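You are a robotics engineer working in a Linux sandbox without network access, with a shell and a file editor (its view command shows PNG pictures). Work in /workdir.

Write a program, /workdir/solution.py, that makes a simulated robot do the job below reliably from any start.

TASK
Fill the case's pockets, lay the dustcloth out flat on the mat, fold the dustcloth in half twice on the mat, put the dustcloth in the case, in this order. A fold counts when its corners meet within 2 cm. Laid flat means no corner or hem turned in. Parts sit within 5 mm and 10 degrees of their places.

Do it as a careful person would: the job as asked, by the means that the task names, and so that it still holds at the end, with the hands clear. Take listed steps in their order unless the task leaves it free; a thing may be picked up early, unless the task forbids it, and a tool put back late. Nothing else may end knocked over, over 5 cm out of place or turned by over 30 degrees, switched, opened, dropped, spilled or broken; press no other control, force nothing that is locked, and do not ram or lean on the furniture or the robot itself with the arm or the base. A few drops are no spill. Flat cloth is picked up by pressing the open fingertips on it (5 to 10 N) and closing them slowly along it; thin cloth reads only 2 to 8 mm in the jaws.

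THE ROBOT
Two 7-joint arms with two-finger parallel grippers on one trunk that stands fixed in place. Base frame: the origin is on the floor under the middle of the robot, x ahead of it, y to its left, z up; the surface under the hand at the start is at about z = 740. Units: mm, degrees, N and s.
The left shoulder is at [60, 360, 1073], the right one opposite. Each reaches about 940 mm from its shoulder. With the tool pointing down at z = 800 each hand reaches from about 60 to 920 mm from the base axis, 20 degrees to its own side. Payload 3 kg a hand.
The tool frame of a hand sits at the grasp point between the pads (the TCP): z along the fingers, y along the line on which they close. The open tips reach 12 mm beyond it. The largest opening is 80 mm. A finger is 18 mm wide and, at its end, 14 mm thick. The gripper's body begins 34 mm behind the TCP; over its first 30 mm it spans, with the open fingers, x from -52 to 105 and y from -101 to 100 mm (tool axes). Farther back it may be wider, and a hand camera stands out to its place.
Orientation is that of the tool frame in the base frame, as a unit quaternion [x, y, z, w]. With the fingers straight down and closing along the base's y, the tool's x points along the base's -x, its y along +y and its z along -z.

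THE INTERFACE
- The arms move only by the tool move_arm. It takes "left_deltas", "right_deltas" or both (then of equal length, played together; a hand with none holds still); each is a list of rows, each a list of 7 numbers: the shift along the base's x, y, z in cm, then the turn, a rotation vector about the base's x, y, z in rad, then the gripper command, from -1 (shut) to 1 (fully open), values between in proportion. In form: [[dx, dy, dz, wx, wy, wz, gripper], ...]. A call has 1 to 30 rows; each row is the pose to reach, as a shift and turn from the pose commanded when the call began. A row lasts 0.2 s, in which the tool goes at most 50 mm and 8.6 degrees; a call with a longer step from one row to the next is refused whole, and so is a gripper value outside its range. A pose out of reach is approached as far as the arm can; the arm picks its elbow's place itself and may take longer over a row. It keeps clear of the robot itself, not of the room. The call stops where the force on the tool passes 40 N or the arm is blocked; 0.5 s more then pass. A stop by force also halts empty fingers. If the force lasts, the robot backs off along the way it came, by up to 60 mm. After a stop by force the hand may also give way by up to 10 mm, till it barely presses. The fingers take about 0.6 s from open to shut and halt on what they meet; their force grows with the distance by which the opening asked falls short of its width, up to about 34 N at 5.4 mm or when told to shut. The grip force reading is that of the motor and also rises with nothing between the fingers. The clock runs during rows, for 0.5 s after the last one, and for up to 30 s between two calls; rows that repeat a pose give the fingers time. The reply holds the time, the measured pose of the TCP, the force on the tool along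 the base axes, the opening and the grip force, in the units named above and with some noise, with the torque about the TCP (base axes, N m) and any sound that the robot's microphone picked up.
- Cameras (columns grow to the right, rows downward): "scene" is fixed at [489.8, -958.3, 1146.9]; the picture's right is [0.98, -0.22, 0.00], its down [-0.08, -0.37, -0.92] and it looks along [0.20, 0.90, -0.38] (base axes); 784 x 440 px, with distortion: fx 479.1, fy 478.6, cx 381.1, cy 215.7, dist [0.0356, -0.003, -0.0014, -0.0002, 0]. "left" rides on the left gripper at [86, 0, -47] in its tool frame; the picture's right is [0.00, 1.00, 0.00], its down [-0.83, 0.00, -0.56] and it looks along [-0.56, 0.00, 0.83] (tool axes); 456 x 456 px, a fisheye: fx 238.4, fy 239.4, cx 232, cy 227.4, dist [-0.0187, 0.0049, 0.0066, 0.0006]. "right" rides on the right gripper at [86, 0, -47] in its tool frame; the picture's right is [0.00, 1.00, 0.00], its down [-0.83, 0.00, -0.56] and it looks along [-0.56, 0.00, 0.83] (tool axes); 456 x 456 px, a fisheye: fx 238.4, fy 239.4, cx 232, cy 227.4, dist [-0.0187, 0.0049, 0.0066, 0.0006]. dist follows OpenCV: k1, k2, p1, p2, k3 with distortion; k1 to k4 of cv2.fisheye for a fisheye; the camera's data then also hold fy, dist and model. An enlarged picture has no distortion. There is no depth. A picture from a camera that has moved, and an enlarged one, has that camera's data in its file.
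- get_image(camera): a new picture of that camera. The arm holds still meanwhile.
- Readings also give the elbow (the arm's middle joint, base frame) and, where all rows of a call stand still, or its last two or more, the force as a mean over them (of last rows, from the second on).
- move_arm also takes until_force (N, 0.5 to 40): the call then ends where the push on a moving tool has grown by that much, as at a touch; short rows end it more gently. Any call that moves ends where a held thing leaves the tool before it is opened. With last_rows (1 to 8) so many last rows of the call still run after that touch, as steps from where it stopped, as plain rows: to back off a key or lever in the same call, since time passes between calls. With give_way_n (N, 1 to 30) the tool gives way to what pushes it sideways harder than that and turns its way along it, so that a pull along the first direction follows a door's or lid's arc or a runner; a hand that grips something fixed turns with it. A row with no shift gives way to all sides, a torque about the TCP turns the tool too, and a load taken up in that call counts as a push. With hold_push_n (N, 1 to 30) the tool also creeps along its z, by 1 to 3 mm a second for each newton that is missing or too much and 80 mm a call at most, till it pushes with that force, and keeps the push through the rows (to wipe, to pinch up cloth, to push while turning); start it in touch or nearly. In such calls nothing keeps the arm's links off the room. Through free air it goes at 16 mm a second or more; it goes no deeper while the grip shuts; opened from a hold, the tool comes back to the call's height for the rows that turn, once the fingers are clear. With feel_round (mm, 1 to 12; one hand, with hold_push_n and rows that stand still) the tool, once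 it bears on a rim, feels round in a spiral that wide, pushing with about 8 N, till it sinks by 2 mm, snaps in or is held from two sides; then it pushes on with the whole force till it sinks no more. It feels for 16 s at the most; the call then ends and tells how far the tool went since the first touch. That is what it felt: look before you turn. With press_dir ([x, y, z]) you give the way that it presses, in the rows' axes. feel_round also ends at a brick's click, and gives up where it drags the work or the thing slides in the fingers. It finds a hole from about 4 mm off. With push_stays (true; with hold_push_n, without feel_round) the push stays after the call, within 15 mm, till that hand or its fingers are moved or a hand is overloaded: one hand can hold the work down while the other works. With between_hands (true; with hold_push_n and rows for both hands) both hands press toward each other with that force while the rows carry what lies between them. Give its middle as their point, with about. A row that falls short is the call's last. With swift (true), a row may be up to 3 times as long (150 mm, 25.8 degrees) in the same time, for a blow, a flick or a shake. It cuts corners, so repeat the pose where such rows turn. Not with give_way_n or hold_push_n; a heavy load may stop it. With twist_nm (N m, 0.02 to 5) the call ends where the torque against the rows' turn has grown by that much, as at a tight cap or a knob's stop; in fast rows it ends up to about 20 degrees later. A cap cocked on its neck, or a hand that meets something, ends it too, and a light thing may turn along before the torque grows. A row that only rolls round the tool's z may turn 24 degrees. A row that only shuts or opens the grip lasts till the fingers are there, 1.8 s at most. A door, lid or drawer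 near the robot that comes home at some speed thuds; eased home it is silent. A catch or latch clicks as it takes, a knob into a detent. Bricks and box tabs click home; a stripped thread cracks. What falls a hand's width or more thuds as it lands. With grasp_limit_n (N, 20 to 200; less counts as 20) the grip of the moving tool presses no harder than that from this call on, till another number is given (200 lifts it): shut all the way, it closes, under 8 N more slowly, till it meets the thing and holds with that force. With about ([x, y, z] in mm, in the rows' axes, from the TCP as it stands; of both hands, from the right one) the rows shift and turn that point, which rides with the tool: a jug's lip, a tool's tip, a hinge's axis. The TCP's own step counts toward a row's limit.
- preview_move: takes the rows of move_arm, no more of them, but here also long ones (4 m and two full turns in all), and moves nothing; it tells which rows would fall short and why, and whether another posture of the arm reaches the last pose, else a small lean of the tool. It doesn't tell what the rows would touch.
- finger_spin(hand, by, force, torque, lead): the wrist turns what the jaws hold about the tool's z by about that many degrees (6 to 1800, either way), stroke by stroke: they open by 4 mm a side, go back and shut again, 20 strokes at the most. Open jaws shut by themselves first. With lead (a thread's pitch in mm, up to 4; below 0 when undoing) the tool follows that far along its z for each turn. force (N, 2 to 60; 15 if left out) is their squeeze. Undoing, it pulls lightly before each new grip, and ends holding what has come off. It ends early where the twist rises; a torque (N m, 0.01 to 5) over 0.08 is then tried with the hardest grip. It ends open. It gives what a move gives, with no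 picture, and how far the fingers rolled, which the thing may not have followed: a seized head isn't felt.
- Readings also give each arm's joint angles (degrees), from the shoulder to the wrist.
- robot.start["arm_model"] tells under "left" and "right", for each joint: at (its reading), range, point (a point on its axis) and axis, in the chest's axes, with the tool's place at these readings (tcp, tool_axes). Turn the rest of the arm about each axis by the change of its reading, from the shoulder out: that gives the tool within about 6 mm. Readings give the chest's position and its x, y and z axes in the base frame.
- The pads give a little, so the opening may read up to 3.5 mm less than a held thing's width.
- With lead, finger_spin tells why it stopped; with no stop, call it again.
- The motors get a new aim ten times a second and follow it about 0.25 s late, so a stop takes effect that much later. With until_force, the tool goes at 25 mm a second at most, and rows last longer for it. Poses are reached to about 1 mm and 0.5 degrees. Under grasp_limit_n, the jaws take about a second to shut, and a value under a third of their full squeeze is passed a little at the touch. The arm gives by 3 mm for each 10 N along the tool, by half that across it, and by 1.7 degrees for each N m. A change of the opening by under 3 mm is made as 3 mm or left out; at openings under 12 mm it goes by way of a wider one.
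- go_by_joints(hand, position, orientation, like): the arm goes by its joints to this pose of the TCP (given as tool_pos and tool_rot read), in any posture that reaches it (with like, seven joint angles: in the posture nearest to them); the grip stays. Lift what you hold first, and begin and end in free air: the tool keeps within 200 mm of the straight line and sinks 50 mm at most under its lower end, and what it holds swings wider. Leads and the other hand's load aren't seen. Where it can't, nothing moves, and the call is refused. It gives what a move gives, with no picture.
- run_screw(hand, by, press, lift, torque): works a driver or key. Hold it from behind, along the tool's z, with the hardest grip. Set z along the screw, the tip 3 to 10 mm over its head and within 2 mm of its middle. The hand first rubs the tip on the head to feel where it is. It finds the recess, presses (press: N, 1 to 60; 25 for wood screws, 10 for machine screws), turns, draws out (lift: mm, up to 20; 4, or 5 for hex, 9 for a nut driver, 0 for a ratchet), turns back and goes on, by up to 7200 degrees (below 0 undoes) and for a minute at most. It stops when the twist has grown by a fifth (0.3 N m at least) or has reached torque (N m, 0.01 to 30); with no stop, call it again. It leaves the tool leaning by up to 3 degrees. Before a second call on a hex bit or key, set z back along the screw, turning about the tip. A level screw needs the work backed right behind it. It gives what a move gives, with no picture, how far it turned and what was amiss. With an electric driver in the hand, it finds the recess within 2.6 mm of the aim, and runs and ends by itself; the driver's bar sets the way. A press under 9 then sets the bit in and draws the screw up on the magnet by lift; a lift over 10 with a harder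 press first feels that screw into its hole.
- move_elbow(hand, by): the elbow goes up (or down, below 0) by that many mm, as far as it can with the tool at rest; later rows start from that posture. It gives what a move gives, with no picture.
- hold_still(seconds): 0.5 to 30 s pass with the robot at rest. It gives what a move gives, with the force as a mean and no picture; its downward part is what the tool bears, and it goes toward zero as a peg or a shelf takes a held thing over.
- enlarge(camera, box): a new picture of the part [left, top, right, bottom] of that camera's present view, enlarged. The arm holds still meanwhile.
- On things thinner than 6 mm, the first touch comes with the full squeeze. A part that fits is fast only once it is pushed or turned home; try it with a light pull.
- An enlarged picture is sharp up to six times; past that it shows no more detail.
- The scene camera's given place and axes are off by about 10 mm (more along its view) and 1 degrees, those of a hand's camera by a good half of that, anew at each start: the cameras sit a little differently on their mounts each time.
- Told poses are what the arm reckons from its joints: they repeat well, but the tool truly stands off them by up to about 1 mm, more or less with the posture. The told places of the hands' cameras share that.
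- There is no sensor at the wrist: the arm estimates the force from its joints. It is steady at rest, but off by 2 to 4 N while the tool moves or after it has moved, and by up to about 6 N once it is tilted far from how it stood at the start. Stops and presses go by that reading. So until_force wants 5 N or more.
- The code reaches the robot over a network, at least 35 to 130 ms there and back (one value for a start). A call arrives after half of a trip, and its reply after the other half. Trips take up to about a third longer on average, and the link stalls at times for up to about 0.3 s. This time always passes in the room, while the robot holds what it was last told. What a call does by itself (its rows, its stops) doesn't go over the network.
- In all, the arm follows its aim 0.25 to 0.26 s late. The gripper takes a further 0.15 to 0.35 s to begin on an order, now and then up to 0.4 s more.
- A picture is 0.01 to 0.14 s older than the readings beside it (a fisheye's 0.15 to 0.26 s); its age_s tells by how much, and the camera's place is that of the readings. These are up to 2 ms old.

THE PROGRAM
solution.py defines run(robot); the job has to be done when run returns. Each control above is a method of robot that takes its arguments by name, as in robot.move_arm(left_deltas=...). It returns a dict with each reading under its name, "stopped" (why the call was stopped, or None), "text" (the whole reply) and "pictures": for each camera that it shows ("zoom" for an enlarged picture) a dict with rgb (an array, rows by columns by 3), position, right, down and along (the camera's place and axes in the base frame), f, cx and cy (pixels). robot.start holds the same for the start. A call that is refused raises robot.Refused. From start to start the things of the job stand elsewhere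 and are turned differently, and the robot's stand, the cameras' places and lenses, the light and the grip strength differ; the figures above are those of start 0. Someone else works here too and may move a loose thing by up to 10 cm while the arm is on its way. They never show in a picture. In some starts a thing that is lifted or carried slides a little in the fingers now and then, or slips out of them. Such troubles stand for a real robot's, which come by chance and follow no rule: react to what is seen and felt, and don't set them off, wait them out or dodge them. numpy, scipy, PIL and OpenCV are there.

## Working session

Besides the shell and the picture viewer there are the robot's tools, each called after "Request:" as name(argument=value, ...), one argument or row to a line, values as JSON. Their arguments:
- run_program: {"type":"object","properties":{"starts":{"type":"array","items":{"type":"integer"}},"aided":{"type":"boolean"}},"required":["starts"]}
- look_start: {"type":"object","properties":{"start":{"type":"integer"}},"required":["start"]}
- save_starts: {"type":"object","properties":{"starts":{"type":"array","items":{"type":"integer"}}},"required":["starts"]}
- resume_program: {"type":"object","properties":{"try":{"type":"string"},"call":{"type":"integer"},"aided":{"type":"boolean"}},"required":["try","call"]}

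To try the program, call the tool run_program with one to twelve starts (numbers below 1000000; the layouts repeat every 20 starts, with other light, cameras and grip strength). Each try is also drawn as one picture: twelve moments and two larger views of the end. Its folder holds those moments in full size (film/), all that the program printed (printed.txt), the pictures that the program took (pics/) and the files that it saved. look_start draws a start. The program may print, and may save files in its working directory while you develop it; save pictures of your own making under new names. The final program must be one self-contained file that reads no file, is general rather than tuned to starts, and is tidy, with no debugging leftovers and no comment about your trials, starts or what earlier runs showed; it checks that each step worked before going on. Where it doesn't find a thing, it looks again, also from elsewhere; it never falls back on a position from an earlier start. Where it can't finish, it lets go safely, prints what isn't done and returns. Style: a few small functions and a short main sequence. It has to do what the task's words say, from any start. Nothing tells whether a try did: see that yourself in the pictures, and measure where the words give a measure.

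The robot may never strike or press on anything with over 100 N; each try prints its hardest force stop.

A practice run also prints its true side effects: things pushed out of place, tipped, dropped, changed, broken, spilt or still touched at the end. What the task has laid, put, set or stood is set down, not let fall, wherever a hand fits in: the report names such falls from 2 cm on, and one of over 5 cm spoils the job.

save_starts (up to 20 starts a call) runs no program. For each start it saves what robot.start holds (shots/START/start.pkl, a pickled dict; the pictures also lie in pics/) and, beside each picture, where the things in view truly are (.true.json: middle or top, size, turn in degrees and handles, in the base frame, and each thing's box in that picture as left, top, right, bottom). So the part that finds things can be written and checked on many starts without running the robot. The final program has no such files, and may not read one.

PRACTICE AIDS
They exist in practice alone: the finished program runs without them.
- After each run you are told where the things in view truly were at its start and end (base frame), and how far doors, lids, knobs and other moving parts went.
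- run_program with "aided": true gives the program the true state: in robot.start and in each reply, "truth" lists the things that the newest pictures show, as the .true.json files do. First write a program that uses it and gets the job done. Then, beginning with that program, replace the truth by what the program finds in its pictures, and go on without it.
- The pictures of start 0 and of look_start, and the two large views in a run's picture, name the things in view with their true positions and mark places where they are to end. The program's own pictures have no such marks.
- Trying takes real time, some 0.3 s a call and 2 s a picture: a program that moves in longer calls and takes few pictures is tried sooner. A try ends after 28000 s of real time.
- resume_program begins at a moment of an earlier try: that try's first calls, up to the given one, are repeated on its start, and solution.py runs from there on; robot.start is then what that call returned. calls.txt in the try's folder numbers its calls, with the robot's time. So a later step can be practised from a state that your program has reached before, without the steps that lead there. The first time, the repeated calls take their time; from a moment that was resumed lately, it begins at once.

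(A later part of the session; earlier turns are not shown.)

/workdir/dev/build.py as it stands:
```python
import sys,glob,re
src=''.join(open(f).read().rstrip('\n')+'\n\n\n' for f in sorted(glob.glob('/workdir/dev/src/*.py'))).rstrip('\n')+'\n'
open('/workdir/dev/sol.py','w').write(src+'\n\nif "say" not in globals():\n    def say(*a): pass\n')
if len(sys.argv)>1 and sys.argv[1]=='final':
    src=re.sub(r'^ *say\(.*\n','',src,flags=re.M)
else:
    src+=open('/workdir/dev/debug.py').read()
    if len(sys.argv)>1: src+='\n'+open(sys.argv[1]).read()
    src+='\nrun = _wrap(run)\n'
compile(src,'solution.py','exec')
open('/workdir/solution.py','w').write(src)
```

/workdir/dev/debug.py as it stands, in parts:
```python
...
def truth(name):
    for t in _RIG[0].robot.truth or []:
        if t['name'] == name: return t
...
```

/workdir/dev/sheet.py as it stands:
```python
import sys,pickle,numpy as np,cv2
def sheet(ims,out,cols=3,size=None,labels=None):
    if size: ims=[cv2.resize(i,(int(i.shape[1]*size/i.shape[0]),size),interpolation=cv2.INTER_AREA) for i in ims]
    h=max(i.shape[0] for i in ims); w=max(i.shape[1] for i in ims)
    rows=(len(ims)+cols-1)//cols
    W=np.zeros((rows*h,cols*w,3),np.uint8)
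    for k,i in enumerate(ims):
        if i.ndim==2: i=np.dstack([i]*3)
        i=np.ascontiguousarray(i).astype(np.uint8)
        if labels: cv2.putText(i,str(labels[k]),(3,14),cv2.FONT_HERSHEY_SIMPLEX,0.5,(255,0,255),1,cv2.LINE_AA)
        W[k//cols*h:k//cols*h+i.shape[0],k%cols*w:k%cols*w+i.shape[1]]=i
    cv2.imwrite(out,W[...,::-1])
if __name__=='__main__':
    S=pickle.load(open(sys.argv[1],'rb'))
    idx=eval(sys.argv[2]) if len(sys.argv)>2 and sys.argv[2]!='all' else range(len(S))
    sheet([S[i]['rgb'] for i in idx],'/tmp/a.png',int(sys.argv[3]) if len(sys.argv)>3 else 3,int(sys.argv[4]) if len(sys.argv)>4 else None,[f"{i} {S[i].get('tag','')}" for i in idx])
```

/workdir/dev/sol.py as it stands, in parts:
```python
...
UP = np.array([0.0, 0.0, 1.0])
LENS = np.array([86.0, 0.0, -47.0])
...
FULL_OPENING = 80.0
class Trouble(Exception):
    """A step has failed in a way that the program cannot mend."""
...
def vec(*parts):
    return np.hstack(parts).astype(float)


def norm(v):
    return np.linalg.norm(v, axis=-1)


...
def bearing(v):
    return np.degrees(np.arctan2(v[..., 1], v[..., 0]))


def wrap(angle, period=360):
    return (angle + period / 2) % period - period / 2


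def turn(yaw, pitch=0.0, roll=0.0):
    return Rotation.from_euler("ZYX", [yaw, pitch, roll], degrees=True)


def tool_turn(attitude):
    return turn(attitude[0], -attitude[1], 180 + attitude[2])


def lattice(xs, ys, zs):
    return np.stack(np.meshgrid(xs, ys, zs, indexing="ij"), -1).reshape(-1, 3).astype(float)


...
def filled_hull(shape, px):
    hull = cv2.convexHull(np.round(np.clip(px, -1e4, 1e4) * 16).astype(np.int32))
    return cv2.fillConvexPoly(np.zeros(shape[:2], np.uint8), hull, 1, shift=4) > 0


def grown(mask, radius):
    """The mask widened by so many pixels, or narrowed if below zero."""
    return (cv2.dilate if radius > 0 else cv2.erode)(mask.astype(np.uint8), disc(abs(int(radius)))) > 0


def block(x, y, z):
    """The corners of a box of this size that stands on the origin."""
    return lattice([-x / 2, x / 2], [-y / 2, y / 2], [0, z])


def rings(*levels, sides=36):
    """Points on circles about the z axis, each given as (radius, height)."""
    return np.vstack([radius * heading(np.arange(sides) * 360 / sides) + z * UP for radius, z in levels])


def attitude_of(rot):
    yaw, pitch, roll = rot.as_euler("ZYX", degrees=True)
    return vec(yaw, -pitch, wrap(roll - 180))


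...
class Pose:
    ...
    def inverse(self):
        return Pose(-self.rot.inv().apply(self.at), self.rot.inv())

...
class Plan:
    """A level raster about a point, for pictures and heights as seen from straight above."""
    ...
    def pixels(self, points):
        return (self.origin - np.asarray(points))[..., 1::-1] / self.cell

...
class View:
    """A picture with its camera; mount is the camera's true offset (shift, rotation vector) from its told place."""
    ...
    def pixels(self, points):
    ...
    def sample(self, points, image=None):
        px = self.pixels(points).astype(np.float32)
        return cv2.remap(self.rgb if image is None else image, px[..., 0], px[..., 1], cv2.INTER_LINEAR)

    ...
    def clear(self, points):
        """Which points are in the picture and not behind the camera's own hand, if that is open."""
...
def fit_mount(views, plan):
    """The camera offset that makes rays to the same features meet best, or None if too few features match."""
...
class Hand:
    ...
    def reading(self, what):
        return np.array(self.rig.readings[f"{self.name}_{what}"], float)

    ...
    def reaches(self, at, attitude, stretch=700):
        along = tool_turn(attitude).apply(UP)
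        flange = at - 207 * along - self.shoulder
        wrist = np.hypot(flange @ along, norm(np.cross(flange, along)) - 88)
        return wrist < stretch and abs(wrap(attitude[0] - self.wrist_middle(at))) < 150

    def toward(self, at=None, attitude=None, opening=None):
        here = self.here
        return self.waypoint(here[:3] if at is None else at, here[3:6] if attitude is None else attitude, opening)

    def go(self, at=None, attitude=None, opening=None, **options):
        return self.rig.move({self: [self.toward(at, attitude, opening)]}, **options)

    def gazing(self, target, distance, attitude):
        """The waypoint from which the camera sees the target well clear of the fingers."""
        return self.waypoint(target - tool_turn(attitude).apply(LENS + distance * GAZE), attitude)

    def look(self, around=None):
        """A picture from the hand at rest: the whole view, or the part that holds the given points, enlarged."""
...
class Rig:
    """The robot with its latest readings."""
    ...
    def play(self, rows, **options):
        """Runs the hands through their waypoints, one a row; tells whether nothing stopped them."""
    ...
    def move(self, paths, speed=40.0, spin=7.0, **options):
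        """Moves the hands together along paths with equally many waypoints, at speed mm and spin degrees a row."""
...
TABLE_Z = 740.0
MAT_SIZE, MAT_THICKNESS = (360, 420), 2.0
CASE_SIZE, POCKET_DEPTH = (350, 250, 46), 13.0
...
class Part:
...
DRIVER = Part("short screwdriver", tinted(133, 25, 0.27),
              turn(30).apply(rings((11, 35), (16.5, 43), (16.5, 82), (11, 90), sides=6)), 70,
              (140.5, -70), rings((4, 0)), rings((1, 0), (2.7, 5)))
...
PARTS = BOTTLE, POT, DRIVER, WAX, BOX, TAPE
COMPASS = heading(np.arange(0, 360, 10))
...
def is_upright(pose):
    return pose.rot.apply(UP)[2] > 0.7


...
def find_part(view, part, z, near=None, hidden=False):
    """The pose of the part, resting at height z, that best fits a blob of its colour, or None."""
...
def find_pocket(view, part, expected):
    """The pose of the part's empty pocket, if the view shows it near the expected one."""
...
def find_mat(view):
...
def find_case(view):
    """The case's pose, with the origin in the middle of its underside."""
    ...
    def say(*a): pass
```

```bash
cd /workdir && cat > dev/src/30_bench.py <<'EOF'
# ---------------------------------------------------------------- the bench

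def hand_points(opening):
    """Points on the outside of a hand, in its tool frame."""
    fingers = [lattice([-9, 0, 9], [side * (opening / 2 + out)], [z])
               for side in (1, -1) for out, z in ((0, 12), (7, 12), (14, 12), (14, -8), (21, -20), (28, -30))]
    across = np.linspace(-100, 100, 26)
    return np.vstack([*fingers, lattice([-22, -11, 0, 11, 22], across, [-34]), lattice([-32, 32], across, [-60, -80, -100]),
                      lattice([-52, -40], [-16, 0, 16], [-35, -55, -78]), lattice([70, 88, 105], [-15, 0, 15], [-34, -50]),
                      rings((45, -110), (45, -150), (50, -200)), rings((45, -110), sides=12) - [45, 45, 0]])


class Bench:
    """Where things were last seen."""

    plan = Plan(vec(780, 0, TABLE_Z), 390, 780, 3)

    def __init__(self, rig):
        self.rig, self.mat, self.case, self.parts = rig, None, None, {}
        self.cloth = np.zeros(self.plan.shape, bool)

    @property
    def foam_z(self):
        return self.case.at[2] + CASE_SIZE[2]

    def pocket(self, part):
        return self.case * Pose(vec(part.pocket_at, CASE_SIZE[2]), turn(0))

    def heights(self, margin, without=None):
        """The lowest level at which a hand keeps a margin from everything, over the whole plan."""
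        heights = np.full(self.plan.shape, self.mat.at[2] + 1)
        leaflet = self.mat.at[2] + 1.3 * (self.plan.points[..., 0] - self.mat.at[0] - MAT_SIZE[0] / 2 - 15)
        tops = [(self.plan.footprint(self.case(block(*CASE_SIZE))), self.foam_z + 1.5), (self.cloth, TABLE_Z + 65)]
        for part, pose in self.parts.items():
            if part is not without:
                tops.append((self.plan.footprint(pose(part.body)), pose(part.body)[:, 2].max() + margin * 0.7))
        for footprint, top in tops:
            heights = np.maximum(heights, top * grown(footprint, margin / self.plan.cell))
        return np.maximum(heights, leaflet)

    def overlap(self, heights, points):
        """By how much the points would have to rise to be clear of the heights."""
        px = np.clip(np.round(self.plan.pixels(points)).astype(int), 0, np.array(self.plan.shape[::-1]) - 1)
        return (heights[px[:, 1], px[:, 0]] - points[:, 2]).max()

    def travel(self, hand, goal, load=np.zeros((0, 3)), without=None):
        """Takes a hand and its load up, across and down to a waypoint, or as far down as is clear."""
        heights, points = self.heights(15, without), np.vstack([hand_points(max(hand.opening, goal[6])), load])
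        way = np.linspace(hand.here, goal, 25)
        floors = [w[2] + 10 + self.overlap(heights, Pose(w[:3], tool_turn(w[3:6]))(points)) for w in way]
        start, end = way[0].copy(), goal.copy()
        start[2], end[2] = np.maximum([start[2], end[2]], max(floors))
        start[6], goal = hand.opening, vec(goal[:2], max(goal[2], floors[-1]), goal[3:])
        path = [start] * (start[2] > way[0][2] + 1) + [end] + [goal] * (end[2] > goal[2] + 1)
        return self.rig.move({hand: path})


def parking(hand):
    return hand.waypoint(vec(480, 470 * hand.side, 1060), (90 * hand.side, 0, 0), FULL_OPENING)


def first_look(bench):
    """Finds the mat and the case, and from the mat's grey the colour cast of each camera."""
    rig = bench.rig
    rig.move({hand: [hand.toward(vec(hand.pose.at[:2], max(hand.pose.at[2], 1000)), opening=FULL_OPENING)] for hand in rig.hands})
    for x, shift, z in ((600, 0, 1100), (620, -120, 1150), (620, 120, 1150), (540, 0, 1200)):
        rig.move({hand: [hand.waypoint(vec(x, 230 * hand.side + shift, z), (180, 0, 0))] for hand in rig.hands})
        views = {hand: hand.look() for hand in rig.hands}
        bench.mat = find_mat(views[rig.right]) or find_mat(views[rig.left])
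        if bench.mat:
            spots = bench.mat(lattice(range(-150, 150, 5), range(-180, 180, 5), [0]))
            for hand, view in views.items():
                hand.grey = view.grey = np.median(view.sample(spots[None])[0][view.clear(spots)], 0).astype(np.float32)
            bench.case = find_case(views[rig.right])
            if bench.case:
                return
    raise Trouble("the mat and the case were not found")


def calibrate(bench):
    """Measures how the hand cameras sit, from views of the bench at several places and attitudes."""
    rig, middle = bench.rig, bench.mat.at + 20 * UP
    views = {hand: [] for hand in rig.hands}
    for distance in (250, 290):
        for x, y, facing, lean in ((20, -110, 180, 0), (20, 110, 180, 0), (-90, 0, 180, 10), (0, 0, 90, -12),
                                   (-90, 0, 80, 30), (30, 110, 10, 5), (30, -110, 10, 5), (70, 0, 10, 38)):
            rig.move({hand: [hand.gazing(middle + [x, y + 290 * hand.side, 0], distance, (facing * hand.side, lean, 0))]
                      for hand in rig.hands})
            for hand in rig.hands:
                views[hand].append(hand.look())
        mounts = [fit_mount(views[hand], Plan(middle + [80, 290 * hand.side, 0], 340, 400, 1.0)) for hand in rig.hands]
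        say("mounts", *[m if m is None else vec(m[:3], np.degrees(m[3:]) * 10) for m in mounts])
        if all(mount is not None for mount in mounts):
            rig.left.mount, rig.right.mount = mounts
            return views
    raise Trouble("the hand cameras could not be calibrated")


def survey(bench, hand, target, distance=350):
    bench.travel(hand, hand.gazing(target, distance, (10 * hand.side, 12, 0)))
    return hand.look()
EOF
cat > dev/src/40_parts.py <<'EOF'
# ---------------------------------------------------------------- filling the pockets

@dataclass
class Transfer:
    """How a hand takes a part and where it lets go: held is the part's pose in the tool frame."""
    hand: Hand
    held: Pose
    target: Pose
    width: float

    @property
    def opening(self):
        return min(self.width + 22, FULL_OPENING)

    def waypoint(self, pose, rise=0.0):
        tool = pose * self.held.inverse()
        return self.hand.waypoint(tool.at + rise * UP, attitude_of(tool.rot))


def grips(part, pose):
    at = pose(part.grip_height * UP)
    if is_upright(pose):
        facings, leans = pose.yaw + np.arange(0, 360, 15 if part.is_round else 90), (20, 30, 10, 0, 40)
    else:
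        at[2] = max(at[2] + 3, pose(part.body)[:, 2].min() + 18)
        facings, leans = bearing(pose.rot.apply(-UP)) + np.array([0, 180]), (45, 25, 0)
    return [Pose(at, tool_turn((facing, lean, 0))) for lean in leans for facing in facings]


def seat_depth(part):
    return 35 if part is DRIVER else POCKET_DEPTH


def seats(bench, part):
    pocket = bench.pocket(part)
    return [pocket * Pose(-seat_depth(part) * UP, turn(yaw)) for yaw in range(0, 360, 15 if part.is_round else 180)]


def plan_transfer(bench, hand, part, pose, targets, may_drop=0.0):
    """The handiest way to take the part to one of the target poses without touching anything else, or None."""
    def strain(tool):
        facing, lean, _ = attitude_of(tool.rot)
        return abs(wrap(facing - bearing(tool.at - hand.shoulder) - 15 * hand.side)) / 3 + abs(lean - 20)

    def possible(tool, opening, slack):
        return hand.reaches(tool.at, attitude_of(tool.rot)) and bench.overlap(heights, tool(hand_points(opening))) <= slack

    for margin in (15, 6):
        heights = bench.heights(margin, without=part)
        for grip in sorted(grips(part, pose), key=strain):
            held = grip.inverse() * pose
            transfer = Transfer(hand, held, None, np.ptp(held(part.body)[:, 1]))
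            if possible(grip, transfer.opening, 0):
                for transfer.target in sorted(targets, key=lambda target: strain(target * held.inverse())):
                    if possible(transfer.target * held.inverse(), min(transfer.width + 12, FULL_OPENING), may_drop):
                        return transfer
    return None


def plan_filling(bench, part, pose):
    return plan_transfer(bench, bench.rig.right, part, pose, seats(bench, part), 15 if part is DRIVER else 8)


def plan_shift(bench, part):
    """A move of the part to a free spot on the mat from which it can be put in its pocket."""
    pose, heights = bench.parts[part], bench.heights(24, without=part)
    spots = bench.mat(lattice(range(-140, 60, 30), range(-170, 150, 30), [0]))
    for spot in sorted(spots, key=lambda spot: norm(spot - pose.at) + norm(spot - bench.rig.right.shoulder)):
        for way in (-30, -70) if not is_upright(pose) else (0,):
            rot = turn(way - bearing(pose.rot.apply(-UP))) if not is_upright(pose) else turn(-pose.yaw)
            target = Pose(spot, rot) * Pose(-vec(pose(part.body).mean(0)[:2], pose(part.body)[:, 2].min()), turn(0)) * pose
            if bench.overlap(heights, target(part.body)) < 2 and plan_filling(bench, part, target):
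                yaws = range(0, 360, 30) if part.is_round and is_upright(pose) else (0,)
                for hand in bench.rig.hands[::-1]:
                    transfer = plan_transfer(bench, hand, part, pose, [target * Pose(0 * UP, turn(yaw)) for yaw in yaws])
                    if transfer:
                        return transfer
    return None


def over(hand, point, attitude):
    """The waypoint that has the camera straight above a point."""
    return hand.waypoint(point + 150 * UP - tool_turn(attitude).apply(LENS), attitude)


def surroundings(points, margin=14):
    return np.vstack([points + margin * way for way in COMPASS[::9]])


def case_in_view(bench, view):
    return filled_hull(view.rgb.shape, view.pixels(bench.case(lattice(range(-175, 176, 25), (-125, 125), (0, 46)))))


def locate_parts(bench, parts):
    """Looks for the parts on and around the mat, from further places as long as any is missing."""
    missing = list(parts)
    for shift in ((-40, 0), (-110, 130), (-110, -130), (60, 130), (60, -130)):
        view = survey(bench, bench.rig.right, bench.mat.at + vec(shift, 0))
        for part in list(missing):
            pose = find_part(view, part, bench.mat.at[2], hidden=case_in_view(bench, view))
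            if pose and view.clear(pose(part.body)).all():
                bench.parts[part] = pose
                missing.remove(part)
        if not missing:
            break
    for part in missing:
        bench.parts.pop(part, None)


def locate_pocket(bench, part, attitude, load=np.zeros((0, 3))):
    """Looks straight down into the part's pocket and puts the case's known place right by it."""
    hand = bench.rig.right
    for _ in range(3):
        expected = bench.pocket(part)
        bench.travel(hand, over(hand, expected.at, attitude), load, without=part if len(load) else None)
        pocket = find_pocket(hand.look(surroundings(expected(part.pocket), 20)), part, expected)
        if pocket:
            bench.case = Pose(pocket.at, pocket.rot) * Pose(-vec(part.pocket_at, CASE_SIZE[2]), turn(0))
            if norm(pocket.at - expected.at) < 8:
                return True
        else:
            bench.travel(hand, hand.gazing(bench.case.at + [60, 0, 0], 380, attitude), load)
            bench.case = find_case(hand.look()) or bench.case
    return False


def holds(transfer):
    return transfer.width - 8 < transfer.hand.reading("width") < transfer.width + 3


def take(bench, part, transfer):
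    """Looks at the part from straight above and grips it. Tells whether it is in the hand."""
    hand, pose = transfer.hand, bench.parts[part]
    floor = pose(part.body)[:, 2].min()
    bench.travel(hand, over(hand, pose(part.shape.mean(0)), transfer.waypoint(pose)[3:6]))
    seen = find_part(hand.look(surroundings(pose(part.body))), part, floor, near=pose(part.shape.mean(0)))
    if not seen or norm(seen.at - pose.at) > 12:
        return False
    if is_upright(pose):
        seen.rot = turn(pose.yaw + (0 if part.is_round else wrap(seen.yaw - pose.yaw, 180)))
    else:
        seen.rot = turn(wrap(bearing(seen.rot.apply(UP)) - bearing(pose.rot.apply(UP)))) * pose.rot
    bench.parts[part], grip = seen, transfer.waypoint(seen)
    say("take", part.name, seen.at, truth(part.name) and truth(part.name)["centre"], grip)
    bench.travel(hand, vec(grip[:6], transfer.opening))
    if hand.go(grip[:3], grip[3:6], until_force=12) and hand.go(grip[:3], grip[3:6]):
        bench.rig.play({hand: [hand.toward(opening=0)] * 3})
        transfer.held = hand.pose.inverse() * seen
        say("gripped", hand.reading("width"), transfer.width, hand.pose.at - grip[:3], hand.reading("contact_force"))
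        transfer.held.at[1] -= transfer.held(part.shape.mean(0))[1]
        if holds(transfer):
            hand.look()
            return True
    let_go(transfer, transfer.opening)
    return False


def let_go(transfer, opening=None):
    hand = transfer.hand
    opening = opening or min(transfer.width + 12, FULL_OPENING)
    hand.rig.move({hand: [hand.toward(opening=opening)] * 3 + [hand.toward(hand.pose.at + 45 * UP, opening=opening)]}, speed=20)


def set_down(bench, part, transfer):
    hand, goal = transfer.hand, transfer.waypoint(transfer.target, -1)
    bench.travel(hand, goal, transfer.held(part.body), without=part)
    if holds(transfer):
        hand.go(goal[:3], goal[3:6], until_force=6)
    let_go(transfer)
    bench.parts[part] = transfer.target


def insert(bench, part, transfer):
    """Lowers the held part into its pocket, feeling for it if it meets the rim, and lets go."""
    hand, rig, load = transfer.hand, bench.rig, transfer.held(part.body)
    yaw = transfer.target.yaw - bench.case.yaw
    if part is not DRIVER and not locate_pocket(bench, part, transfer.waypoint(transfer.target)[3:6], load):
        return False
    seat = bench.pocket(part) * Pose(-seat_depth(part) * UP, turn(yaw))
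    above, goal = transfer.waypoint(seat, seat_depth(part) + 5), transfer.waypoint(seat)
    goal[2] += max(bench.overlap(bench.heights(6, part), (seat * transfer.held.inverse())(hand_points(transfer.width + 12))), 0)
    bench.travel(hand, above, load, without=part)
    rig.move({hand: [above] * 2}, speed=10)
    hand.look()
    if not holds(transfer):
        return False
    hand.go(above[:3], above[3:6])
    hand.go(goal[:3], goal[3:6], until_force=8)
    depth = bench.foam_z - (hand.pose * transfer.held).at[2]
    say("insert", part.name, "depth", depth, "aimed", seat_depth(part) - (goal[2] - transfer.waypoint(seat)[2]), hand.pose.at - goal[:3], hand.reading("contact_force"), goal)
    if depth < 3.5:
        rig.play({hand: [hand.toward()] * 2}, hold_push_n=8, feel_round=5, press_dir=[0, 0, -1])
        say("felt", hand.pose.at - goal[:3], rig.readings["text"][:200])
        hand.go(vec(hand.pose.at[:2], goal[2]), until_force=8)
        depth = bench.foam_z - (hand.pose * transfer.held).at[2]
    if depth < 3.5:
        return False
    let_go(transfer)
    bench.parts[part] = seat
    return True


def fill_pocket(bench, part, loose):
    for _ in range(6):
        locate_parts(bench, loose)
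        if part not in bench.parts:
            continue
        filling = plan_filling(bench, part, bench.parts[part])
        transfer = filling or plan_shift(bench, part)
        say("plan", part.name, bool(filling), transfer and transfer.hand.name, transfer and transfer.waypoint(bench.parts[part]), transfer and transfer.waypoint(transfer.target))
        if transfer is None:
            return False
        if filling and part is DRIVER and not locate_pocket(bench, part, (-10, 25, 0)):
            continue
        if transfer.hand is bench.rig.left:
            bench.travel(bench.rig.right, parking(bench.rig.right))
        if take(bench, part, transfer):
            if filling and insert(bench, part, transfer):
                return True
            transfer.target = bench.parts[part] if filling else transfer.target
            set_down(bench, part, transfer)
        if transfer.hand is bench.rig.left:
            bench.travel(bench.rig.left, parking(bench.rig.left))
    return False


def fill_pockets(bench):
    bench.travel(bench.rig.left, parking(bench.rig.left))
    loose = list(PARTS)
    for part in 2 * PARTS:
        if part in loose and fill_pocket(bench, part, loose):
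            loose.remove(part)
    if loose:
        raise Trouble("not in its pocket: " + ", ".join(part.name for part in loose))
EOF
cat > dev/x2.py <<'EOF'
def run(robot):
    bench=Bench(Rig(robot))
    first_look(bench); say(bench.mat.at,bench.case.at,bench.case.yaw)
    calibrate(bench)
    fill_pockets(bench)
    survey(bench,bench.rig.right,bench.case.at+[80,0,0],250)
EOF
python3 dev/build.py dev/x2.py
```

```text
(no output)
```

Request:
run_program(
  starts=[0,11],
  aided=true,
)

```text
start 0: the program crashed; ended at 34 s after 37 calls; force stops 0; side effects: none; picture: runs/007_start0/film.png
truly, at the start (base frame, mm): grease pot middle [825.0, -180.0, 763.0], turned -66.0 degrees; thread lock bottle middle [665.0, -59.0, 782.0], turned 81.0 degrees; tape roll middle [706.0, 16.0, 754.0], turned 122.0 degrees; wax stick middle [729.0, -178.0, 773.0], turned 35.0 degrees; bit box middle [864.0, -99.0, 756.0], turned 4.0 degrees; short screwdriver middle [653.0, -189.0, 756.0], turned -157.0 degrees; dustcloth middle [688.0, 324.0, 758.0], its own corners [[596.0, 329.0, 741.0], [684.0, 242.0, 741.0], [751.0, 237.0, 741.0], [733.0, 454.0, 741.0]], 28% lying open; mat top [745.0, -50.0, 742.0], turned -90.0 degrees; case top [676.0, -410.0, 744.0], turned -90.0 degrees; blue kit case middle [750.0, -410.0, 763.0], turned -90.0 degrees
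truly, at the end (base frame, mm): grease pot middle [825.0, -180.0, 763.0], turned -66.0 degrees; thread lock bottle middle [665.0, -59.0, 782.0], turned 81.0 degrees; tape roll middle [706.0, 16.0, 754.0], turned 122.0 degrees; wax stick middle [729.0, -178.0, 773.0], turned 35.0 degrees; bit box middle [864.0, -99.0, 756.0], turned 4.0 degrees; short screwdriver middle [653.0, -189.0, 756.0], turned -157.0 degrees; dustcloth middle [688.0, 324.0, 758.0], its own corners [[596.0, 329.0, 741.0], [684.0, 242.0, 741.0], [751.0, 237.0, 741.0], [733.0, 454.0, 741.0]], 28% lying open; mat top [745.0, -50.0, 742.0], turned -90.0 degrees; case top [676.0, -410.0, 744.0], turned -90.0 degrees; blue kit case middle [750.0, -410.0, 763.0], turned -90.0 degrees
Traceback (most recent call last):
  File "solution.py", line 887, in run
    try: fn(rec)
         ~~^^^^^
  File "solution.py", line 896, in run
    fill_pockets(bench)
    ~~~~~~~~~~~~^^^^^^^
  File "solution.py", line 841, in fill_pockets
    bench.travel(bench.rig.left, parking(bench.rig.left))
    ~~~~~~~~~~~~^^^^^^^^^^^^^^^^^^^^^^^^^^^^^^^^^^^^^^^^^
  File "solution.py", line 564, in travel
    path = [start] * (start[2] > way[0][2] + 1) + [end] + [goal] * (end[2] > goal[2] + 1)
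           ~~~~~~~~^~~~~~~~~~~~~~~~~~~~~~~~~~~~
TypeError: can't multiply sequence by non-int of type 'numpy.bool'

start 11: the program crashed; ended at 35 s after 37 calls; force stops 0; side effects: none; picture: runs/007_start11/film.png
truly, at the start (base frame, mm): grease pot middle [776.0, 33.0, 763.0], turned 27.0 degrees; thread lock bottle middle [861.0, 14.0, 782.0], turned -142.0 degrees; tape roll middle [741.0, 109.0, 754.0], turned -172.0 degrees; wax stick middle [812.0, 191.0, 773.0], turned 12.0 degrees; bit box middle [784.0, -101.0, 756.0], turned 19.0 degrees; short screwdriver middle [687.0, 9.0, 756.0], turned -172.0 degrees; dustcloth middle [796.0, 403.0, 764.0], its own corners [[728.0, 447.0, 741.0], [775.0, 338.0, 742.0], [814.0, 303.0, 741.0], [883.0, 503.0, 743.0]], 24% lying open; mat top [745.0, 50.0, 742.0], turned -90.0 degrees; case top [676.0, -310.0, 744.0], turned -90.0 degrees; blue kit case middle [750.0, -310.0, 763.0], turned -90.0 degrees
truly, at the end (base frame, mm): grease pot middle [776.0, 33.0, 763.0], turned 27.0 degrees; thread lock bottle middle [861.0, 14.0, 782.0], turned -142.0 degrees; tape roll middle [741.0, 109.0, 754.0], turned -172.0 degrees; wax stick middle [812.0, 191.0, 773.0], turned 12.0 degrees; bit box middle [784.0, -101.0, 756.0], turned 19.0 degrees; short screwdriver middle [687.0, 9.0, 756.0], turned -172.0 degrees; dustcloth middle [796.0, 403.0, 764.0], its own corners [[728.0, 447.0, 741.0], [775.0, 338.0, 742.0], [814.0, 303.0, 741.0], [883.0, 503.0, 743.0]], 24% lying open; mat top [745.0, 50.0, 742.0], turned -90.0 degrees; case top [676.0, -310.0, 744.0], turned -90.0 degrees; blue kit case middle [750.0, -310.0, 763.0], turned -90.0 degrees; leaflet middle [1063.0, -38.0,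 873.0], turned -84.0 degrees
Traceback (most recent call last):
  File "solution.py", line 887, in run
    try: fn(rec)
         ~~^^^^^
  File "solution.py", line 896, in run
    fill_pockets(bench)
    ~~~~~~~~~~~~^^^^^^^
  File "solution.py", line 841, in fill_pockets
    bench.travel(bench.rig.left, parking(bench.rig.left))
    ~~~~~~~~~~~~^^^^^^^^^^^^^^^^^^^^^^^^^^^^^^^^^^^^^^^^^
  File "solution.py", line 564, in travel
    path = [start] * (start[2] > way[0][2] + 1) + [end] + [goal] * (end[2] > goal[2] + 1)
           ~~~~~~~~^~~~~~~~~~~~~~~~~~~~~~~~~~~~
TypeError: can't multiply sequence by non-int of type 'numpy.bool'
```

```bash
cd /workdir; grep -v "find " runs/007_start0/log.txt | cut -c1-220
```

```text
[5 t3.1] [742. -56. 742.] [ 742.5 -407.5  740. ] 0.0
[37 t34.1] mounts [ 2.   4.1  3.  -1.6  2.5 -4.8] [  2.1   4.1 -11.7  -1.6   1.8   6.5]
real 35 cpu 9
```

```bash
cd /workdir && python3 - <<'EOF'
s=open('dev/src/30_bench.py').read()
s=s.replace("        path = [start] * (start[2] > way[0][2] + 1) + [end] + [goal] * (end[2] > goal[2] + 1)\n        return self.rig.move({hand: path})","        return self.rig.move({hand: [start, end, goal]})")
s=s.replace("hand_points(max(hand.opening, goal[6]))",'hand_points(max(hand.reading("width"), goal[6]))')
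open('dev/src/30_bench.py','w').write(s)
EOF
python3 dev/build.py dev/x2.py
```

```text
(no output)
```

Request:
run_program(
  starts=[0,11],
  aided=true,
)

```text
start 0: the program crashed; ended at 197 s after 157 calls; force stops 1, the hardest at 45 N; side effects: none; picture: runs/008_start0/film.png
truly, at the start (base frame, mm): grease pot middle [825.0, -180.0, 763.0], turned -66.0 degrees; thread lock bottle middle [665.0, -59.0, 782.0], turned 81.0 degrees; tape roll middle [706.0, 16.0, 754.0], turned 122.0 degrees; wax stick middle [729.0, -178.0, 773.0], turned 35.0 degrees; bit box middle [864.0, -99.0, 756.0], turned 4.0 degrees; short screwdriver middle [653.0, -189.0, 756.0], turned -157.0 degrees; dustcloth middle [688.0, 324.0, 758.0], its own corners [[596.0, 329.0, 741.0], [684.0, 242.0, 741.0], [751.0, 237.0, 741.0], [733.0, 454.0, 741.0]], 28% lying open; mat top [745.0, -50.0, 742.0], turned -90.0 degrees; case top [676.0, -410.0, 744.0], turned -90.0 degrees; blue kit case middle [750.0, -410.0, 763.0], turned -90.0 degrees
truly, at the end (base frame, mm): grease pot middle [888.0, -327.0, 793.0], turned -121.0 degrees; thread lock bottle middle [894.0, -398.0, 812.0], turned 51.0 degrees; tape roll middle [813.0, -334.0, 784.0], turned 77.0 degrees; wax stick middle [814.0, -405.0, 803.0], turned 20.0 degrees; bit box middle [864.0, -99.0, 756.0], turned 4.0 degrees; short screwdriver middle [893.0, -481.0, 794.0], turned 126.0 degrees; dustcloth middle [688.0, 324.0, 758.0], its own corners [[596.0, 329.0, 741.0], [684.0, 242.0, 741.0], [751.0, 237.0, 741.0], [733.0, 454.0, 741.0]], 28% lying open; mat top [745.0, -50.0, 742.0], turned -90.0 degrees; case top [676.0, -410.0, 744.0], turned -90.0 degrees
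solution.py:666: UserWarning: Gimbal lock detected. Setting third angle to zero since it is not possible to uniquely determine all angles.
  for transfer.target in sorted(targets, key=lambda target: strain(target * held.inverse())):
solution.py:667: UserWarning: Gimbal lock detected. Setting third angle to zero since it is not possible to uniquely determine all angles.
  if possible(transfer.target * held.inverse(), min(transfer.width + 12, FULL_OPENING), may_drop):
Traceback (most recent call last):
  File "solution.py", line 886, in run
    try: fn(rec)
         ~~^^^^^
  File "solution.py", line 895, in run
    fill_pockets(bench)
    ~~~~~~~~~~~~^^^^^^^
  File "solution.py", line 846, in fill_pockets
    raise Trouble("not in its pocket: " + ", ".join(part.name for part in loose))
<run_path>.Trouble: not in its pocket: bit box

start 11: the program crashed; ended at 281 s after 206 calls; force stops 0; side effects: none; picture: runs/008_start11/film.png
truly, at the start (base frame, mm): grease pot middle [776.0, 33.0, 763.0], turned 27.0 degrees; thread lock bottle middle [861.0, 14.0, 782.0], turned -142.0 degrees; tape roll middle [741.0, 109.0, 754.0], turned -172.0 degrees; wax stick middle [812.0, 191.0, 773.0], turned 12.0 degrees; bit box middle [784.0, -101.0, 756.0], turned 19.0 degrees; short screwdriver middle [687.0, 9.0, 756.0], turned -172.0 degrees; dustcloth middle [796.0, 403.0, 764.0], its own corners [[728.0, 447.0, 741.0], [775.0, 338.0, 742.0], [814.0, 303.0, 741.0], [883.0, 503.0, 743.0]], 24% lying open; mat top [745.0, 50.0, 742.0], turned -90.0 degrees; case top [676.0, -310.0, 744.0], turned -90.0 degrees; blue kit case middle [750.0, -310.0, 763.0], turned -90.0 degrees
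truly, at the end (base frame, mm): grease pot middle [887.0, -226.0, 793.0], turned 32.0 degrees; thread lock bottle middle [895.0, -298.0, 812.0], turned -121.0 degrees; tape roll middle [814.0, -234.0, 784.0], turned 138.0 degrees; wax stick middle [813.0, -306.0, 803.0], turned -34.0 degrees; bit box middle [784.0, -101.0, 756.0], turned 19.0 degrees; short screwdriver middle [891.0, -381.0, 794.0], turned 150.0 degrees; dustcloth middle [796.0, 403.0, 764.0], its own corners [[728.0, 447.0, 741.0], [775.0, 338.0, 742.0], [814.0, 303.0, 741.0], [883.0, 503.0, 743.0]], 24% lying open; mat top [745.0, 50.0, 742.0], turned -90.0 degrees; case top [676.0, -310.0, 744.0], turned -90.0 degrees; leaflet middle [1063.0, -38.0, 873.0], turned -84.0 degrees
solution.py:666: UserWarning: Gimbal lock detected. Setting third angle to zero since it is not possible to uniquely determine all angles.
  for transfer.target in sorted(targets, key=lambda target: strain(target * held.inverse())):
solution.py:667: UserWarning: Gimbal lock detected. Setting third angle to zero since it is not possible to uniquely determine all angles.
  if possible(transfer.target * held.inverse(), min(transfer.width + 12, FULL_OPENING), may_drop):
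Traceback (most recent call last):
  File "solution.py", line 886, in run
    try: fn(rec)
         ~~^^^^^
  File "solution.py", line 895, in run
    fill_pockets(bench)
    ~~~~~~~~~~~~^^^^^^^
  File "solution.py", line 846, in fill_pockets
    raise Trouble("not in its pocket: " + ", ".join(part.name for part in loose))
<run_path>.Trouble: not in its pocket: bit box
```

```bash
cd /workdir; grep -v "find " runs/008_start0/log.txt | cut -c1-200
```

```text
[5 t2.9] [742. -56. 742.] [ 742.5 -407.5  740. ] 0.0
[37 t34.8] mounts [ 2.1  4.3  3.7 -1.2  2.4 -4.7] [  2.3   3.5 -11.9  -2.9   1.1   6.3]
   [stop] 38 stopped in row 15 (left hand): the force on the tool passed its limit at 45 N (the readings are from after the
[41 t48.2] plan thread lock bottle True right [662.6 -57.8 788.   10.   20.    0.   80. ] [ 885.5 -395.5  819.   -15.    20.     0.    80. ]
[44 t52.4] take thread lock bottle [663.1 -58.7 742. ] [665.0, -59.0, 782.0] [663.1 -58.7 788.   10.   20.    0.   80. ]
[48 t58.8] gripped 24.6 25.9 [-0.2 -0.2 -0.2] [-0.1  0.   1. ]
[53 t64.1] pocket thread lock bottle 3 0.0 [ 893.5 -398.1  786. ] -3.3 expected [ 885.5 -395.5  786. ]
[56 t66.5] pocket thread lock bottle 3 0.0 [ 893.1 -398.1  786. ] -1.9 expected [ 893.5 -398.1  786. ]
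[62 t72.0] insert thread lock bottle depth 12.9 aimed 13.0 [-0.1  0.6  0.1] [-1.7 -1.5  0.4] [ 892.9 -398.2  818.8  -15.2   19.6    0.3    0. ]
[66 t78.2] plan grease pot True right [ 823.6 -179.7  775.    24.8   20.     0.    37.9] [ 887.1 -325.1  806.   -30.    20.     0.    37.9]
[69 t82.4] take grease pot [ 823.5 -180.   742. ] [825.0, -180.0, 763.0] [ 823.5 -180.   775.    24.8   20.     0.    37.9]
[73 t88.6] gripped 44.2 45.8 [ 0.3 -0.7 -0.5] [ 0.2 -0.8  0.2]
[78 t93.5] pocket grease pot 3 0.2 [ 886.9 -325.3  773. ] -5.0 expected [ 887.1 -325.1  786. ]
[84 t99.1] insert grease pot depth 13.0 aimed 13.0 [-0.2 -0.5  0. ] [-1.3 -0.3  1.5] [ 886.9 -325.3  805.5  -30.1   20.2   -0.     0. ]
[88 t105.1] plan short screwdriver True right [ 640.9 -165.   760.   -67.1   45.     0.    57.8] [ 887.8 -482.9  821.  -135.   -45.     0.    57.8]
[91 t110.0] pocket short screwdriver 3 0.0 [ 890.3 -480.1  786. ] -0.0 expected [ 890.4 -480.3  786. ]
[94 t114.1] take short screwdriver [ 668.4 -228.9  756.3] [653.0, -189.0, 756.0] [ 640.9 -164.6  760.   -66.9   45.     0.    57.8]
[98 t120.5] gripped 32.2 33.0 [-0.1  0.4  0.5] [-2.   1.9  1.3]
[106 t131.1] insert short screwdriver depth 29.6 aimed 30.0 [-0.5 -0.4  0.4] [ 0.2 -1.1 -0.9] [ 887.3 -483.1  826.4 -134.8  -45.4    0.4    0. ]
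[110 t139.2] plan wax stick True right [ 728.1 -179.9  792.     0.    20.     0.    45. ] [ 811.8 -404.1  823.   -15.    20.     0.    45. ]
[113 t142.9] take wax stick [ 727.8 -178.5  742. ] [729.0, -178.0, 773.0] [ 727.8 -178.5  792.     0.    20.     0.    45. ]
[117 t149.3] gripped 19.9 20.9 [0.  0.9 0.4] [-1.3 -1.   0.2]
[122 t154.0] pocket wax stick 3 0.2 [ 812.3 -404.1  786. ] -5.0 expected [ 811.8 -404.1  786. ]
[128 t159.5] insert wax stick depth 11.9 aimed 13.0 [-0.1  0.5  1.1] [-1.9 -0.1  2.3] [ 812.3 -404.   823.4  -14.5   19.8   -0.4    0. ]
[132 t165.8] plan bit box False None None None
[135 t170.6] plan tape roll True right [704.1  16.8 765.   15.   20.    0.   32.9] [ 812.3 -331.6  796.   -30.    20.     0.    32.9]
[138 t174.1] take tape roll [704.1  15.8 742. ] [706.0, 16.0, 754.0] [704.1  15.8 765.   15.   20.    0.   32.9]
[142 t180.4] gripped 51.8 54.0 [0.2 0.2 0.3] [-1.1 -1.5  1.1]
[147 t185.6] pocket tape roll 3 0.0 [ 812.2 -332.1  786. ] 4.4 expected [ 812.3 -331.6  786. ]
[153 t190.9] insert tape roll depth 7.0 aimed 7.2 [-0.8 -0.6  0.2] [-1.3 -1.4  1.5] [ 812.5 -332.3  802.1  -30.    20.1    0.3    0. ]
[157 t196.8] plan bit box False None None None
real 169 cpu 21
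```

```bash
cd /workdir
cat > /tmp/t2.py <<'EOF'
import sys,pickle,glob,time; sys.path.insert(0,'/workdir/dev')
from sol import *
from sheet import sheet
ims=[]
for d in ['006_start4','006_start11','006_start2','006_start19']:
    S=pickle.load(open('/workdir/runs/'+d+'/shots.pkl','rb'))
    P=Plan(vec(800,0,740),500,900,4)
    a,b=View(S[0],np.zeros(6)),View(S[1],np.zeros(6))
    im=np.where((P.points[...,1:2]<0),a.sample(P.points),b.sample(P.points)).copy()
    for y in range(-800,900,100): cv2.putText(im,str(y//100),(int(P.pixels(vec(0,y,0))[0])-4,245),0,0.35,(255,0,0)); im[225:235,int(P.pixels(vec(0,y,0))[0])]=(255,0,0)
    ims.append(im)
sheet(ims,'/tmp/a.png',2)
EOF
python3 /tmp/t2.py; python3 - <<'EOF'
import pickle
S=pickle.load(open('/workdir/runs/008_start0/shots.pkl','rb'))
print([ (s['call'],s['read']['left_tool_pos'],s['read']['left_tool_rot'],s['read']['left_elbow']) for s in S if 36<s['call']<42])
EOF
```

```text
[(37, [704.1, 213.3, 911.4], [0.942, 0.082, 0.323, -0.03], [265.0, 327.0, 1325.0]), (41, [493.8, 444.4, 1051.4], [0.745, 0.667, 0.012, -0.024], [48.0, 362.1, 1399.1])]
```

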